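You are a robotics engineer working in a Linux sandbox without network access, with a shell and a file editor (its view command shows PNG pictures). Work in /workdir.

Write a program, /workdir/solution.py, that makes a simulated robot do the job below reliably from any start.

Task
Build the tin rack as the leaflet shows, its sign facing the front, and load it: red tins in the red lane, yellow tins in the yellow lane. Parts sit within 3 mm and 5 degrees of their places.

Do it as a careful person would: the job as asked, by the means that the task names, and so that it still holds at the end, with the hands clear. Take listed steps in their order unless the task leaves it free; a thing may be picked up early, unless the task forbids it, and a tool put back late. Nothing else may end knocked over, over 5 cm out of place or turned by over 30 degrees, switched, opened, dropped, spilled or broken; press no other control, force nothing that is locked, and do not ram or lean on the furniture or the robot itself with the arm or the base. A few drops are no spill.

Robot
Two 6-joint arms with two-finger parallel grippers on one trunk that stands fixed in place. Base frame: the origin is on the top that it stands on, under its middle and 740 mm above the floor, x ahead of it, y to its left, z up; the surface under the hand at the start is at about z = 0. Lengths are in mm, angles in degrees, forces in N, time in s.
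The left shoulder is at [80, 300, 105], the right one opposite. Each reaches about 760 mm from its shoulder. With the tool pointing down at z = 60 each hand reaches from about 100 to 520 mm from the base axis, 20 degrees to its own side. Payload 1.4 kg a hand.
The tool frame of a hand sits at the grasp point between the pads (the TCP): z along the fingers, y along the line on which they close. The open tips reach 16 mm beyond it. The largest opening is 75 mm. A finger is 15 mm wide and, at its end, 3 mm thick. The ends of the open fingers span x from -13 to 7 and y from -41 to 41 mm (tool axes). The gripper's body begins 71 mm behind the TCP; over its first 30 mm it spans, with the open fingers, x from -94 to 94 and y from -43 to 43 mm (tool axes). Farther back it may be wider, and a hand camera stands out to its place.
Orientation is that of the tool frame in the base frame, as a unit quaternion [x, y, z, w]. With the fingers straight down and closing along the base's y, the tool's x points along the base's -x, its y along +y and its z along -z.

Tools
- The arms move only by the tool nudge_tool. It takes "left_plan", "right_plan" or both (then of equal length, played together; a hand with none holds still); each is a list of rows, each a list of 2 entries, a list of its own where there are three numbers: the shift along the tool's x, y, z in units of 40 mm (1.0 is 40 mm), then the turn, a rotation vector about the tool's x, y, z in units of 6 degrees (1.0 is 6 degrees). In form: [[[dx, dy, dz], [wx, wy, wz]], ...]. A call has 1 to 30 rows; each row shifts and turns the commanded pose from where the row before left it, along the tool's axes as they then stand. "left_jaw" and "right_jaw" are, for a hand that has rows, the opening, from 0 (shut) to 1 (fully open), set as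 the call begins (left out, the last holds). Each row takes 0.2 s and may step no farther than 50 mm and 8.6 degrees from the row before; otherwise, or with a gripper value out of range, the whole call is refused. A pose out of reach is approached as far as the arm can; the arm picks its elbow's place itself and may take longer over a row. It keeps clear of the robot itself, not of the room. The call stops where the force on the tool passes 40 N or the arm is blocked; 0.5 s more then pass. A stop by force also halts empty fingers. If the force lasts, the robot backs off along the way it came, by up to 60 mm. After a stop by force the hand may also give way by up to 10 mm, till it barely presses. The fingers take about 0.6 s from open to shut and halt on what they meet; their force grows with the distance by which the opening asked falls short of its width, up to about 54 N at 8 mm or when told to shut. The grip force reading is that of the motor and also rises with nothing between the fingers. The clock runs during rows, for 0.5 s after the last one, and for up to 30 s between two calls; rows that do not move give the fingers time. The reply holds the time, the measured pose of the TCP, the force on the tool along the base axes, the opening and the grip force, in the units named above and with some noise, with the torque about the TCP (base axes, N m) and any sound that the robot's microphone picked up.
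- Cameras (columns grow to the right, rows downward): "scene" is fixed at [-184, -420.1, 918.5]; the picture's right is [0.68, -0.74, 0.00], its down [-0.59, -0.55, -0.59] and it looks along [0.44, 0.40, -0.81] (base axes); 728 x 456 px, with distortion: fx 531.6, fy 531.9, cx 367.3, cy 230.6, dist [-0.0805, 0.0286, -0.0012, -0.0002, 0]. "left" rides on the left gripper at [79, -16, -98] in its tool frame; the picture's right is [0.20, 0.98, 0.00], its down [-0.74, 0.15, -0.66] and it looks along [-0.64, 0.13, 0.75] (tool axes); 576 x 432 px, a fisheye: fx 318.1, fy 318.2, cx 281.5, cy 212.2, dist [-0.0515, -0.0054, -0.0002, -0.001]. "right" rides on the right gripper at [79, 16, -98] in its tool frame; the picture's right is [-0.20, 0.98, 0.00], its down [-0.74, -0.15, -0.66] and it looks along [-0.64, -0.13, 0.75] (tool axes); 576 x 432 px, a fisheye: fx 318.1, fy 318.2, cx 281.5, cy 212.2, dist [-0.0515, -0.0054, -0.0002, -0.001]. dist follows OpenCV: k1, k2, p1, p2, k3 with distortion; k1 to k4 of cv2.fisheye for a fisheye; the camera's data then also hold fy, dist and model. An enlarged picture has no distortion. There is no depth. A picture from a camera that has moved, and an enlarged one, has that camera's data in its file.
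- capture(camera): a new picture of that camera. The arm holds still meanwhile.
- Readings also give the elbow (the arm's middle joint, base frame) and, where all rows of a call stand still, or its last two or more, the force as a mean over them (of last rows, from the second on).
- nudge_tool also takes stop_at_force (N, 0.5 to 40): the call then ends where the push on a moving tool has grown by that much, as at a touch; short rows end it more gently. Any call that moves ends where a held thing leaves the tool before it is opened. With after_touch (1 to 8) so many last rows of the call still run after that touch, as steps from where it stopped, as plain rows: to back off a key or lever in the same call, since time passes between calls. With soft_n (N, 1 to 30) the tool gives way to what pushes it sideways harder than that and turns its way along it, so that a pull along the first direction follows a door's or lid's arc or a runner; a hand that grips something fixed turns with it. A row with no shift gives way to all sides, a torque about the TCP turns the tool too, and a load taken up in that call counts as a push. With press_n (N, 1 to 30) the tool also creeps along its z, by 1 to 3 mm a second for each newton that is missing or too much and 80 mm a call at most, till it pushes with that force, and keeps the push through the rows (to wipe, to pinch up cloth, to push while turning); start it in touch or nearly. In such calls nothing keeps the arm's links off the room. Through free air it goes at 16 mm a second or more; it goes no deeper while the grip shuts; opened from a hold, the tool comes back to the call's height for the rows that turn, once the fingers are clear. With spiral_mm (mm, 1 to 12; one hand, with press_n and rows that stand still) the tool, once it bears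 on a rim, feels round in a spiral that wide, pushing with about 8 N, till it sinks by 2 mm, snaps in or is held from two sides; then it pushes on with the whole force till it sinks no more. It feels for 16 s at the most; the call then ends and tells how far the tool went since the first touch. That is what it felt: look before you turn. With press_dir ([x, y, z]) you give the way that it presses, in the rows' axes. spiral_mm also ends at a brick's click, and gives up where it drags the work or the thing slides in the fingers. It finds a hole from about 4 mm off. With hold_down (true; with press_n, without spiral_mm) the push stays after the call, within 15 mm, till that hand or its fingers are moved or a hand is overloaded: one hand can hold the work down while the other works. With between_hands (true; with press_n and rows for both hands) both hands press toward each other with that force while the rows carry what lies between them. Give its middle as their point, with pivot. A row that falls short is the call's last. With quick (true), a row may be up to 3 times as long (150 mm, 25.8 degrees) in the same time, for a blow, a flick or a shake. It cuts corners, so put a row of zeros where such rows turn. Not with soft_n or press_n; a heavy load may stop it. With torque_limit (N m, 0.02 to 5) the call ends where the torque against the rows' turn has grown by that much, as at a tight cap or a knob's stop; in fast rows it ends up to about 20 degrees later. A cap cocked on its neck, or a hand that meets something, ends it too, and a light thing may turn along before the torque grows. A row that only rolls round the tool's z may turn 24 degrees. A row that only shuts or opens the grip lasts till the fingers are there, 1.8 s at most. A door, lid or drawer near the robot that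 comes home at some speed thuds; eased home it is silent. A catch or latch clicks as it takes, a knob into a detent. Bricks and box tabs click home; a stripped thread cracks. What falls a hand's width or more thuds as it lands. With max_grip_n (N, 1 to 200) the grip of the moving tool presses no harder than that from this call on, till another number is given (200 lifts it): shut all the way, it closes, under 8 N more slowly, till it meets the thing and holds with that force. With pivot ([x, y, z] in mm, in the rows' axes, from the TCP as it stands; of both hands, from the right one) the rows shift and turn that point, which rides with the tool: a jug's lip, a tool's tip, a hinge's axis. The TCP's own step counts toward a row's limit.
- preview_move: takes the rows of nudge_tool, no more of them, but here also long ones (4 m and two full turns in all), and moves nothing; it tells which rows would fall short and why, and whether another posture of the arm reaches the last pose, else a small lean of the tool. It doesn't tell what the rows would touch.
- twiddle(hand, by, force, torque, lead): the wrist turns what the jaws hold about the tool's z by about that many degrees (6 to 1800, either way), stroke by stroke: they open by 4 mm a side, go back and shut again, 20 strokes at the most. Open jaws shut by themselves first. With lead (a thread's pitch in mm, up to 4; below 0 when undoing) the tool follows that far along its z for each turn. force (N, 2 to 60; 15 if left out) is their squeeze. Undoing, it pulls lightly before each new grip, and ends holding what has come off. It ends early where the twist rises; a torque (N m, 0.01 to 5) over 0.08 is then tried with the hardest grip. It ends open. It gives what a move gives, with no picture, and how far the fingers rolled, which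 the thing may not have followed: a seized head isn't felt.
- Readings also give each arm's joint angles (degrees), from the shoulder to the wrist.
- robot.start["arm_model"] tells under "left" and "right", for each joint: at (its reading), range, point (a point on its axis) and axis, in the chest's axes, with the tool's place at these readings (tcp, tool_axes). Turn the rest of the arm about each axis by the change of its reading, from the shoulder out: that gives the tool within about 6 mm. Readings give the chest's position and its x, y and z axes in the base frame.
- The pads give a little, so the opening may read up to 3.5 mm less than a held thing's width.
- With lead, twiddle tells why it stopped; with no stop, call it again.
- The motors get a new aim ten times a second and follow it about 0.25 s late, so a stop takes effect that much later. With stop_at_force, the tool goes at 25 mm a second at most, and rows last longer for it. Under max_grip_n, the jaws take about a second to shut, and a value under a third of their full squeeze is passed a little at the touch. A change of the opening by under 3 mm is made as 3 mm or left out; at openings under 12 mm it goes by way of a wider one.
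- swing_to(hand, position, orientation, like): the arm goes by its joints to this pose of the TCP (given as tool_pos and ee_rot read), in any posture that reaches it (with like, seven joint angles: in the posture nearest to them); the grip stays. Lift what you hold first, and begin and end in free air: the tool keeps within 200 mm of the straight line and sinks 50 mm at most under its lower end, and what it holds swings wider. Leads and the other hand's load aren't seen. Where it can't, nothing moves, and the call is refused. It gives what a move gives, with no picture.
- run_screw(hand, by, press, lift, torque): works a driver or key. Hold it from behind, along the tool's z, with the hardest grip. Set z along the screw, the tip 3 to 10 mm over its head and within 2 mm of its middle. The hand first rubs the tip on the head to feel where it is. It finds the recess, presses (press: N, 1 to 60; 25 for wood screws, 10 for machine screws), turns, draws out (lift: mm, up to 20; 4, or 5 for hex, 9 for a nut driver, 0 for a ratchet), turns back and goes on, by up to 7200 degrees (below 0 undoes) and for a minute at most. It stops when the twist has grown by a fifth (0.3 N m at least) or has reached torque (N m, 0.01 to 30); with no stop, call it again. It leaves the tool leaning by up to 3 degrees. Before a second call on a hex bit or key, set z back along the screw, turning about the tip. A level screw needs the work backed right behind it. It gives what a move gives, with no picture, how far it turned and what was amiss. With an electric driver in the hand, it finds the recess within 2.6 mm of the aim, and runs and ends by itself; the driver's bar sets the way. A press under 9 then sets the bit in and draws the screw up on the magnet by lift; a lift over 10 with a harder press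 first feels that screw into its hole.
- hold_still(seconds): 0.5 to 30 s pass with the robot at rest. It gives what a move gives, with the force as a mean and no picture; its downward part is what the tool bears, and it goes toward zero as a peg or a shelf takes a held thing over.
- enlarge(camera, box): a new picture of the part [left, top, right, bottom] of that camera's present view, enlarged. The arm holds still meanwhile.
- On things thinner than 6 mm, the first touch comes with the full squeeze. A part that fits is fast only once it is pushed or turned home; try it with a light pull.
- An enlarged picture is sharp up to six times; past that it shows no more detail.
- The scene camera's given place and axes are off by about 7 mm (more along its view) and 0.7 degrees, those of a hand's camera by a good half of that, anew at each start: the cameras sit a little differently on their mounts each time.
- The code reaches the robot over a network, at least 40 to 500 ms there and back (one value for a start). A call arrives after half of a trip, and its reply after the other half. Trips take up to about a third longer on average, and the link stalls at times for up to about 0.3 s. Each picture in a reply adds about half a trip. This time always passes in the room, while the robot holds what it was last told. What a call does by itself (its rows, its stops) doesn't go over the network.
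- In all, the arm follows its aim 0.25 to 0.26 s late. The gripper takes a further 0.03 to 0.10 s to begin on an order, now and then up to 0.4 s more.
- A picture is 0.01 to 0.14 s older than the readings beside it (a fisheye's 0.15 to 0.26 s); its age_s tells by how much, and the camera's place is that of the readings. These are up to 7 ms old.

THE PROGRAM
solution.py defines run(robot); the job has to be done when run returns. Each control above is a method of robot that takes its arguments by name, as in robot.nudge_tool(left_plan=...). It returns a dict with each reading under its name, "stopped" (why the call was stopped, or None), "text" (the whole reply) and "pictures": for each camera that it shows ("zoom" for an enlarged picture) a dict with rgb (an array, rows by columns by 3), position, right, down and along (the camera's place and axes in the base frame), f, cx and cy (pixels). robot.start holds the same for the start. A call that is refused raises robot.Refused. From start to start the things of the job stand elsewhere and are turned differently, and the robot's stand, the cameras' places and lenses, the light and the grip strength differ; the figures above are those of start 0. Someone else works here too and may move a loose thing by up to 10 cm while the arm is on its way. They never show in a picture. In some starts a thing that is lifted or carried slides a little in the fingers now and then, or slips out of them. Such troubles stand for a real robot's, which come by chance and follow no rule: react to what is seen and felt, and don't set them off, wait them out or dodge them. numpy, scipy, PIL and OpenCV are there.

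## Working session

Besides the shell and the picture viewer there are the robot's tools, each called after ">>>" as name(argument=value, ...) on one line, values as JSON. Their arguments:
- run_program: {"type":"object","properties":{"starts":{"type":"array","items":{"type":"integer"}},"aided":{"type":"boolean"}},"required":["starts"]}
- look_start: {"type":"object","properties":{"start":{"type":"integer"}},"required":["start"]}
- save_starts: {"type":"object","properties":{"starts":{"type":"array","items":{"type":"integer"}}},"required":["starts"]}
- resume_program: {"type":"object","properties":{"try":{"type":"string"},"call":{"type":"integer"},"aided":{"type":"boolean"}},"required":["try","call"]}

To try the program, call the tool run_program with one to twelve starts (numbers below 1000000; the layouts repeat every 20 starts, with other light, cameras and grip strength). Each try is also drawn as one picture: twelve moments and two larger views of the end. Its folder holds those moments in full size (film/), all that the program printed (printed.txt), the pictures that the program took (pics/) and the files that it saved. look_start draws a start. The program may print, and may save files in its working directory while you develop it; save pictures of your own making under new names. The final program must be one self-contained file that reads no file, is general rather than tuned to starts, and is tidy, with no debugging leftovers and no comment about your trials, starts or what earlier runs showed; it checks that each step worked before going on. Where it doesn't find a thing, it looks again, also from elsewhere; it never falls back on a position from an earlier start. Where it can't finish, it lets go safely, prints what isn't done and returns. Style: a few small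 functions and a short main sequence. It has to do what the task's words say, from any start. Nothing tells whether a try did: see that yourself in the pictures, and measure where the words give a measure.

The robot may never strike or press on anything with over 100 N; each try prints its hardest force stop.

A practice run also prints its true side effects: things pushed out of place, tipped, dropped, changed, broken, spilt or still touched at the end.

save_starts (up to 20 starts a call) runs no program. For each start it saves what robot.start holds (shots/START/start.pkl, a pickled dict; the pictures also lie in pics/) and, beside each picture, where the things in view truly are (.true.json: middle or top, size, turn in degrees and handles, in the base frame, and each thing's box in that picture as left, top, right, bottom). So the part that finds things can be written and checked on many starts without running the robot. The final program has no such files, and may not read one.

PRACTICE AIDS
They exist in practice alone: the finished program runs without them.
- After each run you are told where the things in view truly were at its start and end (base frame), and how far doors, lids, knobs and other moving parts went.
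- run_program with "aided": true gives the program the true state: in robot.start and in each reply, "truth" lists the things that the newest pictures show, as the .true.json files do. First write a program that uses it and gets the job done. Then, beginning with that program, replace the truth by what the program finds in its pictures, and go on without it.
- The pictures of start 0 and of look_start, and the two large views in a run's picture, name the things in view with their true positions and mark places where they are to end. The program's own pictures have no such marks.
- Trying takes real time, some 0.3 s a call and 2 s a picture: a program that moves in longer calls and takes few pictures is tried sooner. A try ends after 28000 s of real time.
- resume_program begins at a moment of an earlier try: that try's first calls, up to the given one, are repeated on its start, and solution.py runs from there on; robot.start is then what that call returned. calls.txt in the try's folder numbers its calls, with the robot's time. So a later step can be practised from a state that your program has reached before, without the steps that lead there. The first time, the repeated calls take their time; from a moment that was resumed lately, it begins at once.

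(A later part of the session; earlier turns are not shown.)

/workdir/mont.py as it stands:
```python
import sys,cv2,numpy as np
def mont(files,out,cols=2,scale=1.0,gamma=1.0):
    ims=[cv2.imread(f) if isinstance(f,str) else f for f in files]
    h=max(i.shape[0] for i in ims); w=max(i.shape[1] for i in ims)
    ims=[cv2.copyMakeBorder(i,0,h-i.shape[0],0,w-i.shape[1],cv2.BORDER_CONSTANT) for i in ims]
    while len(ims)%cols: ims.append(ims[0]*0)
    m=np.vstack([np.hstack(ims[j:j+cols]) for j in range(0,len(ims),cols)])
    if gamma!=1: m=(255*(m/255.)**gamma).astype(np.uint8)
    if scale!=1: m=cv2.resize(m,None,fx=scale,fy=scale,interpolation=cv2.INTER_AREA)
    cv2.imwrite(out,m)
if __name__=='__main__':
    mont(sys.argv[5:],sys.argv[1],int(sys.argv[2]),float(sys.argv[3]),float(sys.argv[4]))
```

>>> run_program(starts=[50,52,53,54])

```text
start 50: the program ran to its end; ended at 882 s after 585 calls; force stops 0; side effects: none; picture: runs/036_start50/film.png
truly, at the start (base frame, mm): tin rack base middle [323.0, 0.0, 11.0], turned -83.0 degrees; lane wall middle [342.0, 420.0, 51.0], turned -89.0 degrees; lane wall middle [343.0, 374.0, 51.0], turned -89.0 degrees; lane wall middle [344.0, 328.0, 51.0], turned -89.0 degrees; cross bar middle [344.0, 282.0, 27.0], turned 1.0 degrees; cross bar middle [345.0, 236.0, 27.0], turned 1.0 degrees; lane ramp middle [314.0, -375.0, 25.0], turned -95.0 degrees; lane ramp middle [346.0, -490.0, 22.0], turned 172.0 degrees; tomato paste tin middle [241.0, -187.0, 36.0], turned -100.0 degrees; tomato paste tin middle [329.0, -194.0, 36.0], turned -100.0 degrees; tomato paste tin middle [416.0, -201.0, 36.0], turned -100.0 degrees; chilli paste tin middle [233.0, -287.0, 36.0], turned -100.0 degrees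; chilli paste tin middle [321.0, -294.0, 36.0], turned -100.0 degrees; chilli paste tin middle [408.0, -301.0, 36.0], turned -101.0 degrees; rack sign middle [346.0, 190.0, 27.0], turned 1.0 degrees; plywood parts board middle [344.0, 305.0, 15.0], turned -89.0 degrees
truly, at the end (base frame, mm): tin rack base middle [314.0, 32.0, 11.0], turned -91.0 degrees; lane wall middle [376.0, 452.0, 51.0], turned -82.0 degrees; lane wall middle [324.0, 32.0, 54.0], turned -91.0 degrees; lane wall middle [326.0, 112.0, 54.0], turned -91.0 degrees; cross bar middle [393.0, 316.0, 27.0], turned 7.0 degrees; cross bar middle [400.0, 270.0, 27.0], turned 7.0 degrees; lane ramp middle [322.0, 72.0, 31.0], turned -91.0 degrees; lane ramp middle [320.0, -8.0, 31.0], turned -91.0 degrees; tomato paste tin middle [241.0, -187.0, 36.0], turned -95.0 degrees; tomato paste tin middle [329.0, -194.0, 36.0], turned -100.0 degrees; tomato paste tin middle [416.0, -201.0, 36.0], turned -95.0 degrees; chilli paste tin middle [233.0, -287.0, 36.0], turned -96.0 degrees; chilli paste tin middle [321.0, -294.0, 36.0], turned -109.0 degrees; chilli paste tin middle [408.0, -301.0, 36.0], turned -114.0 degrees; rack sign middle [406.0, 226.0, 27.0], turned 8.0 degrees; plywood parts board middle [392.0, 339.0, 15.0], turned -82.0 degrees
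  step 0 call 84 the arm fell short of its aim
  step 0 call 85 stopped in row 5 (left hand): the held thing left the tool; the commanded pose is now the measured one
  step 0 call 122 stopped in row 6 (right hand): the held thing left the tool; the commanded pose is now the measured one
  step 2 call 196 the wall is not where it was
  step 4 call 267 there is no way to grip the wall
  step 4 call 268 there is no way to grip the wall
  step 4 call 268 there is no way to grip the wall
  step 4 call 268 there is no way to grip the wall
SKIPPED step 4
  step 5 call 361 the cross bar doesn't go in
  step 5 call 456 the cross bar doesn't go in
  step 5 call 556 the cross bar doesn't go in
  step 5 call 584 the cross bar is not between the fingers
STOPPED at step 5

start 52: the program ran to its end; ended at 942 s after 602 calls; force stops 0; side effects: none; picture: runs/036_start52/film.png
truly, at the start (base frame, mm): tin rack base middle [295.0, 117.0, 11.0], turned -94.0 degrees; lane wall middle [275.0, 528.0, 51.0], turned -84.0 degrees; lane wall middle [280.0, 482.0, 51.0], turned -84.0 degrees; lane wall middle [285.0, 436.0, 51.0], turned -84.0 degrees; cross bar middle [290.0, 390.0, 27.0], turned 6.0 degrees; cross bar middle [295.0, 345.0, 27.0], turned 6.0 degrees; lane ramp middle [540.0, -306.0, 16.0], turned 107.0 degrees; lane ramp middle [270.0, -385.0, 16.0], turned 70.0 degrees; tomato paste tin middle [189.0, -49.0, 36.0], turned -91.0 degrees; tomato paste tin middle [277.0, -51.0, 36.0], turned -91.0 degrees; tomato paste tin middle [365.0, -54.0, 36.0], turned -92.0 degrees; chilli paste tin middle [187.0, -149.0, 36.0], turned -91.0 degrees; chilli paste tin middle [275.0, -151.0, 36.0], turned -91.0 degrees; chilli paste tin middle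 [363.0, -154.0, 36.0], turned -92.0 degrees; rack sign middle [300.0, 299.0, 27.0], turned 6.0 degrees; plywood parts board middle [287.0, 413.0, 15.0], turned -84.0 degrees
truly, at the end (base frame, mm): tin rack base middle [295.0, 117.0, 11.0], turned -94.0 degrees; lane wall middle [300.0, 36.0, 54.0], turned -94.0 degrees; lane wall middle [305.0, 116.0, 57.0], turned -94.0 degrees; lane wall middle [311.0, 196.0, 54.0], turned -94.0 degrees; cross bar middle [398.0, 110.0, 86.0], turned -94.0 degrees; cross bar middle [214.0, 122.0, 68.0], turned -94.0 degrees; lane ramp middle [299.0, 77.0, 31.0], turned -94.0 degrees; lane ramp middle [304.0, 157.0, 31.0], turned -94.0 degrees; tomato paste tin middle [350.0, 152.0, 70.0], turned -4.0 degrees; tomato paste tin middle [298.0, 157.0, 65.0], turned -4.0 degrees; tomato paste tin middle [245.0, 159.0, 59.0], turned -4.0 degrees; chilli paste tin middle [345.0, 74.0, 70.0], turned -4.0 degrees; chilli paste tin middle [292.0, 79.0, 65.0], turned -4.0 degrees; chilli paste tin middle [240.0, 82.0, 59.0], turned -4.0 degrees; rack sign middle [184.0, 124.0, 29.0], turned -94.0 degrees; plywood parts board middle [287.0, 413.0, 15.0], turned -84.0 degrees
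  step 8 call 395 the red tin in the hand can't be made out
done, real 1438

start 53: the program ran to its end; ended at 940 s after 619 calls; force stops 0; side effects: none; picture: runs/036_start53/film.png
truly, at the start (base frame, mm): tin rack base middle [269.0, 31.0, 11.0], turned -87.0 degrees; lane wall middle [297.0, 422.0, 51.0], turned -94.0 degrees; lane wall middle [294.0, 376.0, 51.0], turned -94.0 degrees; lane wall middle [291.0, 331.0, 51.0], turned -94.0 degrees; cross bar middle [288.0, 285.0, 27.0], turned -4.0 degrees; cross bar middle [285.0, 239.0, 27.0], turned -4.0 degrees; lane ramp middle [298.0, -335.0, 25.0], turned -91.0 degrees; lane ramp middle [234.0, -488.0, 16.0], turned -108.0 degrees; tomato paste tin middle [213.0, -153.0, 36.0], turned -92.0 degrees; tomato paste tin middle [301.0, -154.0, 36.0], turned -92.0 degrees; tomato paste tin middle [389.0, -156.0, 36.0], turned -92.0 degrees; chilli paste tin middle [211.0, -253.0, 36.0], turned -92.0 degrees; chilli paste tin middle [299.0, -254.0, 36.0], turned -91.0 degrees; chilli paste tin middle [387.0, -256.0, 36.0], turned -92.0 degrees; rack sign middle [282.0, 193.0, 27.0], turned -4.0 degrees; tin board middle [299.0, -267.0, 9.0], turned -91.0 degrees
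truly, at the end (base frame, mm): tin rack base middle [269.0, 31.0, 11.0], turned -87.0 degrees; lane wall middle [284.0, -49.0, 54.0], turned -87.0 degrees; lane wall middle [279.0, 31.0, 54.0], turned -87.0 degrees; lane wall middle [274.0, 111.0, 54.0], turned -87.0 degrees; cross bar middle [371.0, 36.0, 85.0], turned -87.0 degrees; cross bar middle [187.0, 26.0, 61.0], turned -87.0 degrees; lane ramp middle [273.0, 70.0, 31.0], turned -87.0 degrees; lane ramp middle [278.0, -9.0, 31.0], turned -87.0 degrees; tomato paste tin middle [319.0, 74.0, 70.0], turned 3.0 degrees; tomato paste tin middle [266.0, 71.0, 65.0], turned 3.0 degrees; tomato paste tin middle [214.0, 67.0, 59.0], turned 3.0 degrees; chilli paste tin middle [323.0, -5.0, 70.0], turned 3.0 degrees; chilli paste tin middle [271.0, -8.0, 65.0], turned 3.0 degrees; chilli paste tin middle [218.0, -13.0, 59.0], turned 3.0 degrees; rack sign middle [158.0, 25.0, 29.0], turned -87.0 degrees; tin board middle [299.0, -267.0, 9.0], turned -91.0 degrees
  step 0 call 92 the ramp in the hand can't be made out
  step 1 call 121 the ramp is not where it was
  step 2 call 170 the wall is not where it was
  step 4 call 309 the rack is not where it was
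done, real 1478

start 54: the program ran to its end; ended at 1000 s after 651 calls; force stops 0; side effects: none; picture: runs/036_start54/film.png
truly, at the start (base frame, mm): tin rack base middle [359.0, -20.0, 11.0], turned -87.0 degrees; lane wall middle [332.0, 381.0, 51.0], turned -97.0 degrees; lane wall middle [327.0, 335.0, 51.0], turned -97.0 degrees; lane wall middle [321.0, 289.0, 51.0], turned -97.0 degrees; cross bar middle [316.0, 244.0, 27.0], turned -7.0 degrees; cross bar middle [310.0, 198.0, 27.0], turned -7.0 degrees; lane ramp middle [605.0, -347.0, 16.0], turned 63.0 degrees; lane ramp middle [292.0, -474.0, 25.0], turned 84.0 degrees; tomato paste tin middle [230.0, -244.0, 36.0], turned -76.0 degrees; tomato paste tin middle [317.0, -233.0, 36.0], turned -76.0 degrees; tomato paste tin middle [404.0, -221.0, 36.0], turned -76.0 degrees; chilli paste tin middle [243.0, -344.0, 36.0], turned -76.0 degrees; chilli paste tin middle [330.0, -332.0, 36.0], turned -76.0 degrees; chilli paste tin middle [417.0, -320.0, 36.0], turned -76.0 degrees; rack sign middle [305.0, 152.0, 27.0], turned -7.0 degrees; plywood parts board middle [318.0, 266.0, 15.0], turned -97.0 degrees
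truly, at the end (base frame, mm): tin rack base middle [359.0, -20.0, 11.0], turned -87.0 degrees; lane wall middle [373.0, -100.0, 54.0], turned -87.0 degrees; lane wall middle [368.0, -19.0, 54.0], turned -87.0 degrees; lane wall middle [364.0, 60.0, 54.0], turned -87.0 degrees; cross bar middle [460.0, -14.0, 85.0], turned -87.0 degrees; cross bar middle [276.0, -25.0, 61.0], turned -87.0 degrees; lane ramp middle [363.0, 20.0, 31.0], turned -87.0 degrees; lane ramp middle [367.0, -60.0, 31.0], turned -87.0 degrees; tomato paste tin middle [408.0, 23.0, 70.0], turned 3.0 degrees; tomato paste tin middle [356.0, 21.0, 65.0], turned 3.0 degrees; tomato paste tin middle [303.0, 17.0, 59.0], turned 3.0 degrees; chilli paste tin middle [413.0, -55.0, 71.0], turned 3.0 degrees; chilli paste tin middle [360.0, -60.0, 65.0], turned 3.0 degrees; chilli paste tin middle [308.0, -62.0, 59.0], turned 3.0 degrees; rack sign middle [247.0, -26.0, 29.0], turned -87.0 degrees; plywood parts board middle [318.0, 267.0, 15.0], turned -97.0 degrees
  step 8 call 462 the rack is not where it was
done, real 1469
```

```bash
cd /workdir; ./sm.sh 036 | cut -c1-900
```

```text
## /workdir/runs/036_start50

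0@70/204s turn 2.5 4 [280. 29.49 38. ] [300. 19.49 -2. ] left SYNC None [-52.74 24.1 80.9 68.75 -3.1 -13.79] [-0.05 0.94 1.29 0.58 0.28 -1.64] [-53.33 2 MISHAP the arm fell short of its aim
0m1@84/237s SYNC stopped in row 5 (left hand): the held thing left the tool; the commanded pose is now MISHAP stopped in row 5 (left hand): the held thing left the tool; the commanded pose is n
0m2@85/247s turn 3.0 -90 [220. 22.43 26. ] [300. 42.43 -2. ] left NOTE ends 180 [ 9.16 -1.06 0.59] ramp 0.75 w8.74 SYNC stopped in row 6 (right hand): the held thing left the tool; the commanded pose is no MISHAP stopped in row 6 (right hand): the held thing left the tool; the commanded pose is 
0m3@122/335s NOTE ends 0 [ 9.1 -1.03 0.87] ramp 0.75 w2.24 c1.8 F-0.1 S-0.0 H0.9/-0.3
1@157/416s <o049r ramp 0.68/0.40 [-2,-2,0,1,0,0]> NOTE ends 0 [ 6.79 -0.91 4.89] ramp 0.75 w2.16 c1.25 F-0.1 S-0.1 H0.7/-0.4
2@191/517s wall 1.0 w1.78 <o068l wall 0.08/0.00 [0,-2,0,0,0,0]> <o068l wall 0.08/0.00 [0,-2,0,0,0,0]> MISHAP the wall is not where it was
2m1@196/532s wall 1.0 w1.67 c1.14 F0.4 S0.4 H0.7/-0.9
3@235/626s wall 1.0 w1.89 c0.91 F-0.4 S-0.8 H0.4/-0.8
4@267/699s MISHAP there is no way to grip the wall
4m1@267/699s MISHAP there is no way to grip the wall
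4m2@268/700s MISHAP there is no way to grip the wall
4m3@268/700s MISHAP there is no way to grip the wall
4m4@268/700s
5@268/700s cross bar 0.87 w2.17 c1.14 F14.0 c0.64 F14.7 c0.89 F14.4 c0.81 F14.1 c1.52 F14.3 c0.88 F15.8 c0.71 F16.0 c1.2 F16.4 c0.58 F14.8 MISHAP the cross bar doesn't go in
5m1@361/918s H42.2/46.8 w2.9 c1.34 F14.9 c0.85 F14.1 c1.27 F16.0 c1.26 F14.8 c0.6 F14.9 c1.14 F15.7 c1.58 F14.9 c0.78 F15.5 c0.79 F26.0 MISHAP the cross bar doesn't go in
5m2@456/1134s H43.7/58.7 w2.9 c0.96 F15.7 c1.25 F14.3 c0.54 F14.5 c0.91 F14.2 c1.01 F27.0 c0.91 F25.9 c0.61 F15.3 c0.97 F15.0 c0.99 F25.6 MISHAP the cross bar doesn't go in
5m3@556/1321s H42.9/57.1 cross bar 0.66 w2.99 MISHAP the cross bar is not between the fingers
5m4@584/1366s
## /workdir/runs/036_start52

0@61/181s NOTE ends -179 [0.74 1.46 0.71] ramp 0.75 w19.85 <o024l ramp 0.00/0.00 [0,0,0,0,0,0]> <o026l ramp 0.00/0.00 [0,0,0,0,0,0]> <o028l ramp 0.00/0.00 [0,0,0,0,0,0]> <o028l ramp 0.00/0.00 [0,0,0,0,0,0]> <o030l ramp 0.00/0.00 [0,0,0,0,0,0]> <o033l ramp 0.00/0.00 [0,0,0,0,0,0]> <o035l ramp 0.00/0.00 [0,0,0,0,0,0]> <o037l ramp 0.00/0.00 [0,0,0,0,0,0]> <o037l ramp 0.00/0.00 [0,0,0,0,0,0]> <o039l ramp 0.00/0.00 [0,0,0,0,0,0]> c4.26 <o042l ramp 0.00/0.00 [0,0,0,0,0,0]> <o044l ramp 0.00/0.00 [0,0,0,0,0,0]> <o046l ramp 0.00/0.00 [0,0,0,0,0,0]> c0.77 F0.0 <o050l ramp 0.00/0.00 [0,0,0,0,0,0]> <o052l ramp 0.00/0.00 [0,0,0,0,0,0]> <o054l ramp 0.00/0.00 [0,0,0,0,0,0]> <o054l ramp 0.00/0.00 [0,0,0,0,0,0]> <o056l ramp 0.00/0.00 [0,0,0,0,0,0]> S0.4 <o059l ramp 0.00/0.00 [0,0,0,0,0,0]> <o061l ramp 0.00/0.00 [0,0,0,0,0,0]> <o063l ramp 0.00/0.00 [0,0,0,0,0,0]> H0.8/-0.7
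1@96/261s NOTE ends 0 [-0.79 0.77 0.79] ramp 0.4 w4.56 H73.9/5.0 NOTE ends 1 [22.5 1.09 0.14] ramp 0.75 w2.72 c0.94 F-0.4 S-0.4 H1.1/-0.7
2@154/406s wall 1.0 w1.68 <o090l wall 0.91/0.69 [-1,7,1,1,0,0]> c1.81 F1.0 S0.7 H0.4/-0.5
3@189/506s wall 1.0 w2.13 <o108l wall 0.92/0.81 [0,7,1,1,0,0]> c1.05 F1.3 S0.5 H0.6/-0.5
4@222/589s wall 1.0 w2.18 c1.12 F1.2 S0.0 H0.7/-0.4
5@256/668s cross bar 0.87 w2.84 c2.46 F0.4 S1.2 H1.2/-0.2
6@286/736s cross bar 0.87 w3.56 c3.41 c1.67 F0.5 S0.2 H1.3/-1.0
7@324/825s sign 0.62 w5.17 c1.66 F-0.2 S-0.4 H0.8/-1.4
8@358/901s red tin 0.83 c5.34 c1.31 F3.3 <o207r red  0.57/0.45 [1,0,-2,0,0,0]> <o207r red  0.69/0.46 [6,0,-3,0,1,0]> MISHAP the red tin in the hand can't be made out
8m1@395/989s H25.4/37.3 <o208r red  0.57/0.40 [0,0,-3,0,0,0]> c1.45 F1.2 <o210r red  0.65/0.35 [0,0,0,0,0,0]> <o210r red  0.64/0.39 [1,0,0,0,0,0]> <o210r red  0.67/0.43 [1,0,0,0,0,0]> S-1.2 H1.6/-0.1
9@418/1052s red tin 0.88 <o213r red  0.67/0.37 [0,2,0,0,0,0]> c4.19 c3.41 c2.45 F0.3 S-1.5 H1.0/-0.8
10@458/1142s red tin 0.45 c2.2 F-4.3 S-4.5 H2.1/-0.4
11@490/1221s yellow tin 0.88 c2.35 F-0.1 S-0.5 H2.1/0.1
12@521/1286s yellow tin 0.88 c4.57 c1.96 F-0.4 S-1.0 H1.8/0.0
13@556/1354s yellow tin 0.39 c3.03 c1.72 F-6.7 S-7.8 H1.1/-1.0
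14@594/1431s
## /workdir/runs/036_start53

0@55/160s NOTE ends 0 [ 9.92 -1.58 -1.04] ramp 0.75 w13.61 <o022l ramp 0.00/0.00 [0,0,0,0,0,0]> <o024l ramp 0.00/0.00 [0,0,0,0,0,0]> <o026l ramp 0.00/0.00 [0,0,0,0,0,0]> <o028l ramp 0.00/0.00 [0,0,0,0,0,0]> <o031l ramp 0.00/0.00 [0,0,0,0,0,0]> <o033l ramp 0.00/0.00 [0,0,0,0,0,0]> <o035l ramp 0.00/0.00 [0,0,0,0,0,0]> <o035l ramp 0.00/0.00 [0,0,0,0,0,0]> <o036r ramp 0.79/0.43 [-14,0,-2,0,0,0]> <o037l ramp 0.00/0.00 [0,0,0,0,0,0]> c15.73 <o040l ramp 0.00/0.00 [0,0,0,0,0,0]> <o042l ramp 0.00/0.00 [0,0,0,0,0,0]> <o044l ramp 0.00/0.00 [0,0,0,0,0,0]> <o044l ramp 0.00/0.00 [0,0,0,0,0,0]> <o045r ramp 0.86/0.55 [14,0,2,0,0,0]> <o046l ramp 0.00/0.00 [0,0,0,0,0,0]> c0.58 F2.6 <o049l ramp 0.00/0.00 [0,0,0,0,0,0]> <o051l ramp 0.00/0.00 [0,0,0,0,0,0]> <o053l ramp 0.00/0.00 [0,0,0,0,0,0]> <o053l ramp 0.00/0.00 [0,0,0,0,0,0]> <o054r ramp 0.81/0.49 [14,0,2,0,0,0]> <o055l ramp 0.00/0.00 [0,0,0,0,0,0]> S3.7
0m1@92/241s H1.8/41.0 w2.78 <o066l ramp 0.68/0.20 [0,0,0,0,0,0]> <o068l ramp 0.95/0.80 [14,0,1,0,0,0]> c1.18 F-0.2 S-0.2 H1.0/-0.6
1@116/299s <o082r ramp 0.15/0.03 [-1,-12,6,1,-3,-4]> <o082r ramp 0.14/0.01 [1,-11,-6,1,3,-3]> MISHAP the ramp is not where it was
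1m1@121/315s <o083r ramp 0.08/0.02 [22,2,5,0,-2,1]> <o083r ramp 0.23/0.11 [16,-20,11,-2,-1,-6]> <o083r ramp 0.47/0.14 [6,-1,-5,1,-1,2]> <o083r ramp 0.50/0.15 [6,4,2,0,1,5]> <o083r ramp 0.54/0.22 [-1,-6,1,2,4,3]> <o083r ramp 0.51/0.15 [-5,5,-6,-1,-1,5]> <o083r ramp 0.40/0.15 [0,0,0,3,-1,-6]> <o083r ramp 0.32/0.02 [-9,4,-4,2,2,-5]> <o083r ramp 0.42/0.14 [0,5,-7,1,-11,0]> <o083r ramp 0.37/0.18 [-1,-5,-3,14,1,-6]> <o083r ramp 0.42/0.18 [-6,1,9,-1,2,3]> <o083r ramp 0.39/0.01 [0,-2,0,-1,0,3]> <o083r ramp 0.53/0.23 [-8,-6,7,-20,-8,-1]> <o083r ramp 0.52/0.28 [-2,3,-4,11,9,3]> <o083r ramp 0.21/0.04 [-5,2,0,0,-2,-1]> <o083r ramp 0.21/0.03 [5,12,7,0,2,-7]> <o083r ramp 0.41/0.08 [18,2,20,2,1,-4]> <o083r ramp 0.31/0.15 [-10,-13,-7,4,-6,-10]> <o083r ramp 0.20/0.04 [-8,2,5,0,-1,3]> <o083r ramp 0.20/0.02 [0,3,-1,0,0,0]> <o083r ramp 0.25/0.10 [-8,14,27,-8,5,-6]> <o083r ramp 0.29/0.02 [-6,-7,-2,17,3,-1]> 
2@165/499s wall 1.0 w1.73 <o105l wall 0.69/0.08 [-1,4,0,0,0,0]> <o105l wall 0.69/0.08 [-1,4,0,0,0,0]> MISHAP the wall is not where it was
2m1@170/516s wall 1.0 w1.63 c1.41 F-0.2 S-0.1 H0.7/-0.7
3@228/636s wall 1.0 w1.95 c1.22 F7.8 c1.71 F-0.2 S1.8 H0.7/-0.4
4@280/745s wall 1.0 w2.04 <o153l wall 0.61/0.09 [0,0,0,0,0,0]> <o155l wall 0.60/0.09 [0,0,0,0,0,0]> c0.96 F-0.3 MISHAP the rack is not where it was
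4m1@309/806s w2.58 c3.03 c2.0 F-0.4 S0.0 H0.9/-0.2
5@345/885s cross bar 0.88 w2.59 c1.03 F-0.5 S-0.1 H0.9/-0.0
6@376/959s cross bar 0.88 w3.82 c1.37 F-0.7 S-1.1 H1.4/-0.7
7@405/1025s sign 0.62 w5.02 c1.61 F1.0 S-0.0 H1.4/-0.4
8@434/1089s red tin 0.83 c2.93 F-0.1 S-1.5 H2.6/0.2
9@462/1155s red tin 0.88 <o243r red  0.65/0.52 [3,3,-2,0,1,0]> <o243r red  0.67/0.55 [3,3,-2,0,2,0]> c1.42 F1.0 S-1.0 H1.0/-0.3
10@491/1212s red tin 0.45 <o249r red  0.68/0.55 [-2,2,-1,0,0,0]> <o250r red  0.63/0.36 [0,1,0,0,0,0]> c2.3 F-3.5 S-5.0 H2.1/0.2
11@522/1275s yellow tin 0.83 c3.53 c1.34 F0.8 S-0.3 H0.9/-0.4
12@552/1341s yellow tin 0.88 c2.06 F0.1 S-0.4 H1.7/-0.4
13@580/1404s yellow tin 0.49 c2.38 F-0.8 S-0.7 H2.5/-0.0
14@611/1470s
## /workdir/runs/036_start54

0@70/200s NOTE ends 0 [0.32 0.68 0.15] ramp 0.15 w2.06 NOTE ends 0 [22.44 0.16 0.09] ramp 0.4 w2.44 NOTE ends -1 [20.92 0.51 0.18] ramp 0.75 w3.24 c2.58 F-0.6 S0.0 H0.6/-0.2
1@150/365s NOTE ends 0 [10.44 1.21 -0.93] ramp 0.4 w2.32 H73.9/5.1 NOTE ends -1 [20.82 0.34 0.03] ramp 0.75 w2.28 c1.71 F-0.8 S-0.5 H0.7/-0.6
2@206/510s wall 1.0 w1.92 c0.89 F0.2 S0.1 H1.4/-0.6
3@236/585s wall 1.0 w2.4 c1.9 F-0.7 S-0.8 H1.0/-0.5
4@273/666s wall 1.0 w4.56 c1.35 F9.0 c1.44 F9.5 c1.8 F21.9 c0.89 F20.5 c0.95 F2.5 S-0.4 H1.1/-0.5
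5@352/824s cross bar 0.88 w2.59 c1.48 F-0.1 S0.2 H2.0/0.0
6@384/896s cross bar 0.87 w2.83 c2.78 F-0.4 S-0.7 H1.4/-1.0
7@413/964s sign 0.62 w5.05 c1.14 F0.9 S-1.3 H1.9/-1.5
8@446/1033s red tin 0.83 MISHAP the rack is not where it was
8m1@462/1072s c2.61 F0.0 S-1.4 H1.0/0.1
9@494/1141s red tin 0.88 c2.16 F1.1 S-0.4 H1.5/-0.2
10@525/1201s red tin 0.39 c2.04 F-3.5 <o222r red  0.69/0.54 [0,0,0,0,0,0]> S-4.9 H0.7/-0.3
11@557/1274s yellow tin 0.83 c1.45 F-0.2 S-0.8 H1.5/-0.2
12@586/1338s yellow tin 0.88 c1.76 F-0.5 S-0.8 H0.7/-0.5
13@614/1395s yellow tin 0.35 c1.54 F0.4 S-0.7 H1.9/-0.5
14@643/1463s
```

```bash
cd /workdir; grep -n "" runs/036_start50/log.txt | sed -n '8,60p' | cut -c1-170; grep -n "^base \|^turn\|^#8[0-9] \|^#7[0-9] \|^#9[0-9] " runs/036_start50/log.txt | cut -c1-200
```

```text
8:  o002 r hand       0.96/0.85/74 d [ 4.82 -2.11 -2.55  0.44  0.2  -0.15] s [3.51 2.63 3.79 0.3  0.3  0.3 ] 0.0s
9:#6 8s r 4  p [ 341.5 -295.7  158.3] f [3. 1. 2.] q [ 1 12 83 84 90  0] g 74.9  
10:#7 10s r 2  p [ 325.8 -288.   162.3] f [ 2. -0.  1.] q [ 2 10 85 86 88 -1] g 74.9  
11:#8 11s r 3  p [ 343.2 -304.1  158.8] f [-3.  1. -2.] q [-1 12 83 84 91  2] g 74.9  
12:#9 12s r 3  p [ 324.6 -287.5  162.3] f [ 1. -1.  1.] q [ 2 10 85 86 88 -1] g 74.9  
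13:#10 14s r 3  p [ 342.8 -304.5  158.5] f [-4. -1. -2.] q [-1 12 83 84 90  2] g 74.9  
14:friction [0.2  0.52 0.53 0.3  0.34 0.3 ]
15:#12 16s l 9 {'left_jaw': 1.0} p [280.4 131.  223.1] f [3. 0. 2.] q [15 -4 93 81 64 56] g 74.9  
16:  o003 l base       0.43/0.29/563 d [-14.87 -27.02  27.18  -3.78  -2.81  -4.21] s [20.29 14.97 16.01  1.77  2.97  5.3 ] 0.3s
17:  o003 l base       0.43/0.26/716 d [ 11.39 -12.54 -17.22  -2.63   1.58  -4.62] s [20.29 14.97 16.01  1.77  2.97  5.3 ] 0.3s
18:  o003 l base       0.74/0.42/685 d [17.68  2.09 31.14 -3.37  3.84 -4.03] s [15.37 20.29 16.62  2.97  1.77  5.3 ] 0.3s
19:  o003 l base       0.71/0.36/653 d [-18.02  28.97  30.83   3.47  -3.85  -4.01] s [14.65 20.29 15.42  2.97  1.77  5.3 ] 0.3s
20:#15 21s l 5 {'left_jaw': 1.0} p [286.8  12.4 227.2] f [-1.  2. -2.] q [43  4 82 72 86 81] g 74.9  
21:  o004 l base       0.72/0.43/760 d [-5.95  9.35 -6.47  0.51  0.89 -0.34] s [5.89 5.67 3.87 0.41 1.09 0.44] 0.2s
22:#18 27s l 23 {'left_jaw': 1.0} p [306.1  50.4 210.8] f [-0.  0.  0.] q [ 55   9  78  77  98 -57] g 74.9  
23:  o005 l base       0.70/0.45/784 d [ 1.83  2.97 -2.61  0.72  0.03 -0.12] s [2.61 2.51 2.15 0.41 0.5  0.39] 0.2s
24:#21 31s l 8 {'left_jaw': 1.0} p [279.9 261.7 197.8] f [ 0. -1.  2.] q [ 35 -16 107  81 110 -63] g 74.9  
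25:  o006 l parts board 0.83/0.48/893 d [-1.8   2.28  0.24  0.62  1.18 -0.21] s [ 8.51 10.91  2.33  0.37  0.55  4.29] 0.5s
26:  o006 l parts board 0.55/0.35/883 d [-0.31 -1.81  3.68  0.69  0.61  0.01] s [ 8.7  10.91  2.66  0.37  0.55  4.29] 0.6s
27:  o006 l parts board 0.56/0.34/742 d [-0.27  0.62 -2.26  0.33  0.54 -0.42] s [ 8.69 10.91  2.2   0.37  0.55  4.29] 0.5s
28:  o006 l parts board 0.51/0.32/921 d [-0.71 -1.09  5.13  0.26  0.97  0.08] s [ 8.51 10.91  2.48  0.37  0.55  4.29] 0.6s
29:  o006 l parts board 0.65/0.41/1038 d [-16.57   0.31  -1.03   0.5    0.31  -0.35] s [ 8.51 11.19  2.6   0.37  0.55  4.29] 0.6s
30:  o006 l parts board 0.49/0.29/865 d [ 2.99 -0.6   2.8   0.24  0.47  0.3 ] s [ 9.04 11.19  2.97  0.37  0.55  4.29] 0.6s
31:#24 37s l 3 {'left_jaw': 1.0} p [257.3 241.5 178.2] f [ 2.  1. -0.] q [ 42 -18 112  82 107 -66] g 74.9  
32:  o007 l parts board 0.87/0.63/717 d [-0.83 -1.7   0.07  0.58  1.08 -0.62] s [ 8.48 11.05  2.41  0.43  0.55  4.3 ] 0.2s
33:  o007 l parts board 0.56/0.33/991 d [ 1.68  2.39 -3.27 -0.51 -0.68 -0.39] s [ 8.66 11.05  2.79  0.43  0.55  4.3 ] 0.6s
34:  o007 l parts board 0.67/0.55/894 d [-1.3   0.25 -0.56  0.52  1.23 -0.63] s [ 8.48 11.05  2.59  0.43  0.55  4.3 ] 0.5s
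35:  o007 l parts board 0.53/0.33/916 d [ 1.45  0.71 -5.16 -0.6  -0.55 -0.35] s [ 9.03 11.05  3.04  0.43  0.55  4.3 ] 0.6s
36:  o007 l parts board 0.57/0.32/522 d [ 1.24  5.64 -3.31  0.3   0.78 -0.58] s [ 8.65 11.05  2.27  0.43  0.55  4.3 ] 0.5s
37:  o007 l parts board 0.45/0.35/973 d [ 2.3  -8.39 -1.49  0.12 -0.11 -2.72] s [ 8.48 11.05  2.59  0.43  0.55  4.3 ] 0.5s
38:#27 43s l 4 {'left_jaw': 1.0} p [292.3 288.9 220.9] f [-1. -1. -1.] q [ 30 -22 108  79 115 -75] g 74.9  
39:  o008 l parts board 0.89/0.77/967 d [-5.72 -0.29  0.87  0.85  1.28 -0.1 ] s [ 8.64 10.97  2.77  0.4   0.62  4.29] 0.2s
40:  o008 l parts board 0.53/0.29/938 d [ 5.86  0.92 -0.24 -0.05 -0.67  0.11] s [ 8.85 10.97  3.12  0.4   0.62  4.29] 0.6s
41:#30 50s l 24 {'left_jaw': 1.0} p [272.4 253.6 219.1] f [ 0. -2. -0.] q [  1 -21 101  81  88  59] g 74.9  
42:  o009 l parts board 0.89/0.64/1042 d [ 0.37 -2.46 -0.3  -0.11  0.04 -0.42] s [2.18 2.29 1.73 0.24 0.41 0.46] 0.2s
43:#33 54s l 10  p [357.2 290.  174. ] f [-4. -2. -2.] q [ 0 13 79 84 87 -1] g 74.9  
44:#35 57s r 10 {'right_jaw': 1.0} p [297.8 -48.6 193.7] f [ 1. -0.  0.] q [38 12 76 77 79 29] g 74.9  
45:  o010 r base       0.67/0.34/755 d [ -1.68 -11.54   4.49  -1.21  -0.4    0.98] s [15.8  17.77 14.82  2.62  1.9   3.96] 0.4s
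46:#38 60s r 4 {'right_jaw': 1.0} p [288.5 -33.6 218.1] f [-1. -2. -2.] q [41 12 70 81 84 46] g 74.9  
47:  o011 r base       0.66/0.29/763 d [-0.42 -0.35 -0.4   0.04  0.09  0.15] s [1.75 2.01 1.63 0.3  0.28 0.31] 0.3s
48:#41 66s r 21 {'right_jaw': 1.0} p [358.4 -67.7 205.9] f [-0. -0.  1.] q [ 44  14  71  82  89 -88] g 74.9  
49:  o012 r base       0.68/0.33/783 d [-4.2  -0.03 -2.19  0.38  0.23 -0.  ] s [2.5  2.84 2.31 0.51 0.42 0.4 ] 0.3s
50:#44 69s r 7 {'right_jaw': 1.0} p [ 264.2 -214.5  209. ] f [2. 1. 1.] q [ 51 -20 109  82 114 -75] g 74.9  
51:  o013 r red tin    0.84/0.61/110 d [-3.38 -0.99  0.1  -0.02  0.04  1.23] s [7.93 7.33 3.57 0.45 0.77 5.03] 0.2s
52:  o013 r red tin    0.89/0.72/110 d [-6.08 -0.93 -0.01 -0.02  0.25  0.63] s [7.77 7.16 1.81 0.37 0.67 5.03] 0.1s
53:  o013 r red tin    0.85/0.72/87 d [-5.38 -0.51  0.75  0.04 -0.01  1.13] s [7.37 7.14 1.55 0.33 0.64 5.03] 0.2s
54:  o013 r yellow tin 0.80/0.57/93 d [ 1.59 -0.23 -0.06 -0.01 -0.09  0.97] s [7.34 7.17 1.68 0.32 0.62 5.03] 0.2s
55:  o013 r yellow tin 0.89/0.74/65 d [-0.97 -0.6  -0.26 -0.02 -0.13  0.66] s [7.44 7.14 1.32 0.29 0.59 5.02] 0.0s
56:  o013 r yellow tin 0.32/0.14/124 d [ 1.36  1.88 -0.02  0.01 -0.02  2.33] s [7.31 7.23 1.41 0.31 0.58 5.02] 0.2s
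57:  o013 r yellow tin 0.43/0.18/86 d [-8.07  7.8   0.1   0.02 -0.02  5.33] s [7.24 7.34 1.43 0.31 0.58 5.02] 0.2s
58:  o013 r yellow tin 0.49/0.12/53 d [-2.21  0.93  0.07  0.01  0.01 -1.15] s [7.14 7.6  1.36 0.32 0.58 5.02] 0.1s
59:#47 75s r 9 {'right_jaw': 1.0} p [ 251.2 -338.5  174.7] f [0. 1. 2.] q [ 20 -18 116  80 116 -48] g 74.9  
60:  o014 r yellow tin 0.88/0.71/107 d [-2.91 -1.96 -0.68  0.11  0.31  5.48] s [7.42 7.3  1.91 0.46 0.6  5.03] 0.1s
112:base [360.64  14.49  -0.09  -0.02  -0.    97.5 ]
129:turn 2.5 4 [280.    29.49  38.  ] [300.    19.49  -2.  ] left
130:#72 128s r 16  p [ 340.7 -307.3  172.3] f [-2.  1. -2.] q [-1 10 82 85 90 -2] g 74.9  
131:#74 131s l 11 {'left_jaw': 0.9} p [361.2  -9.3  97.5] f [-3.  4. -1.] q [40 41 55 80 86 46] g 66.9  
135:#76 134s l 5  p [365.2  -3.1  55.5] f [ 5. -4.  0.] q [39 41 65 71 86 45] g 66.9  
139:#78 136s l 3  p [362.9  -2.   36.4] f [ 2. -2.  1.] q [39 40 71 66 86 46] g 66.9  
140:#79 138s l 3 {'left_jaw': 0.0} p [362.5  -3.7  35.9] f [-1.  0. -0.] q [39 40 71 65 86 46] g 44.5  
141:#80 140s l 6  p [362.5  -5.6  79.7] f [  2.  -2. -14.] q [40 39 63 74 86 46] g 44.5  
142:#81 142s l 6  p [363.9  -5.5  81.8] f [ -5.   3. -14.] q [40 39 62 74 86 46] g 44.5  
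143:base [358.95  14.28  46.47  -1.33   0.05  97.69] [ 0.16  1.03  0.12 -0.46  0.2  -0.23]
144:#82 144s l 6  p [296.8   4.9  78.7] f [ 6. -3. -8.] q [45 24 87 63 87 52] g 44.5  
145:base [293.75  25.65  42.54  -2.68  -0.73  98.27] [-0.31  1.    1.09  0.22 -0.36 -0.29]
146:#83 147s l 10  p [281.4   0.9  72.7] f [ -3.   2. -13.] q [49 27 83 65 85 25] g 44.5  
147:base [278.05  21.9   38.66  -0.9    0.89  67.81] [-0.05  0.94  1.29  0.58  0.28 -1.64]
148:#84 150s l 11  p [259.8  -0.   72.2] f [ -4.  -6. -10.] q [53 28 82 68 82 -6] g 44.8  
152:#85 151s l 5  p [266.9   9.8 169. ] f [-2.  2. -1.] q [ 54  19  72  78  84 -13] g 0.0 stopped in row 5 (left hand): the held thing left the tool; the commanded pose is now the measured one stopped
156:#86 153s l 3 {'left_jaw': 0.9} p [267.    9.7 169.2] f [ 1. -1.  1.] q [ 54  19  72  78  84 -13] g 66.9  
157:#88 156s l 7 {'left_jaw': 1.0} p [209.7 100.7 237.9] f [ 3. -2.  2.] q [ 62 -11  89  82  94 -41] g 74.9  
168:turn 3.0 -90 [220.    22.43  26.  ] [300.    42.43  -2.  ] left
169:#91 164s l 8 {'left_jaw': 0.9} p [232.   22.5  92.6] f [-2.  1. -1.] q [57 18 90 68 87 -3] g 66.9  
171:#93 166s l 5  p [232.9  22.6  55.1] f [ 0. -1.  1.] q [56 20 97 60 86 -3] g 66.9  
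173:#95 168s l 3  p [232.1  23.4  32.7] f [ 0. -2.  3.] q [ 57  21 101  55  86  -3] g 66.9  
174:#96 170s l 3 {'left_jaw': 0.0} p [231.   22.6  33.1] f [-1. -0.  0.] q [ 57  21 101  55  86  -3] g 44.5  
175:#97 172s l 5  p [233.3  14.9  59.4] f [  3.  -5. -16.] q [57 19 96 59 86 -2] g 44.5  
176:#98 173s l 6  p [232.6  18.6  61.1] f [ -2.   3. -16.] q [57 19 96 60 86 -4] g 44.5  
177:base [ 232.32   40.73   27.56   -0.08   -1.23 -148.9 ] [ 0.12  0.27  0.09  1.11  0.28 -0.06]
178:#99 175s l 6  p [218.7  -1.8  59.8] f [ -2.   3. -16.] q [60 22 93 61 86  0] g 44.5  
179:base [ 219.68   20.28   26.18   -0.31   -1.   -148.07] [ 0.09  0.5  -0.13  1.57  0.56 -0.19]
181:base [ 221.31   18.48   25.8    -0.34   -0.8  -128.79] [ 0.06  0.32  0.14  1.9   0.81 -0.19]
183:base [ 220.7    20.6    24.54   -0.05    0.25 -104.52] [ 0.08 -0.18  0.55  1.85  0.84 -0.24]
185:base [234.15  31.17  27.98   0.38   0.15 -89.91] [ 0.02  0.48 -0.    1.63  0.61 -0.22]
187:base [300.81  44.    25.82   0.43  -0.07 -89.91] [-0.03  0.57 -0.16  1.75  0.34 -0.21]
189:base [301.12  42.36   2.05   0.33  -0.14 -90.36] [-0.03  0.57 -0.16  1.75  0.34 -0.21]
```

```bash
cd /workdir; python3 mont.py v/m0.png 3 0.6 1.0 runs/036_start50/o003.jpg runs/036_start50/o004.jpg runs/036_start50/o005.jpg runs/036_start50/o006.jpg runs/036_start50/o007.jpg runs/036_start50/o008.jpg
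```

```text
(no output)
```

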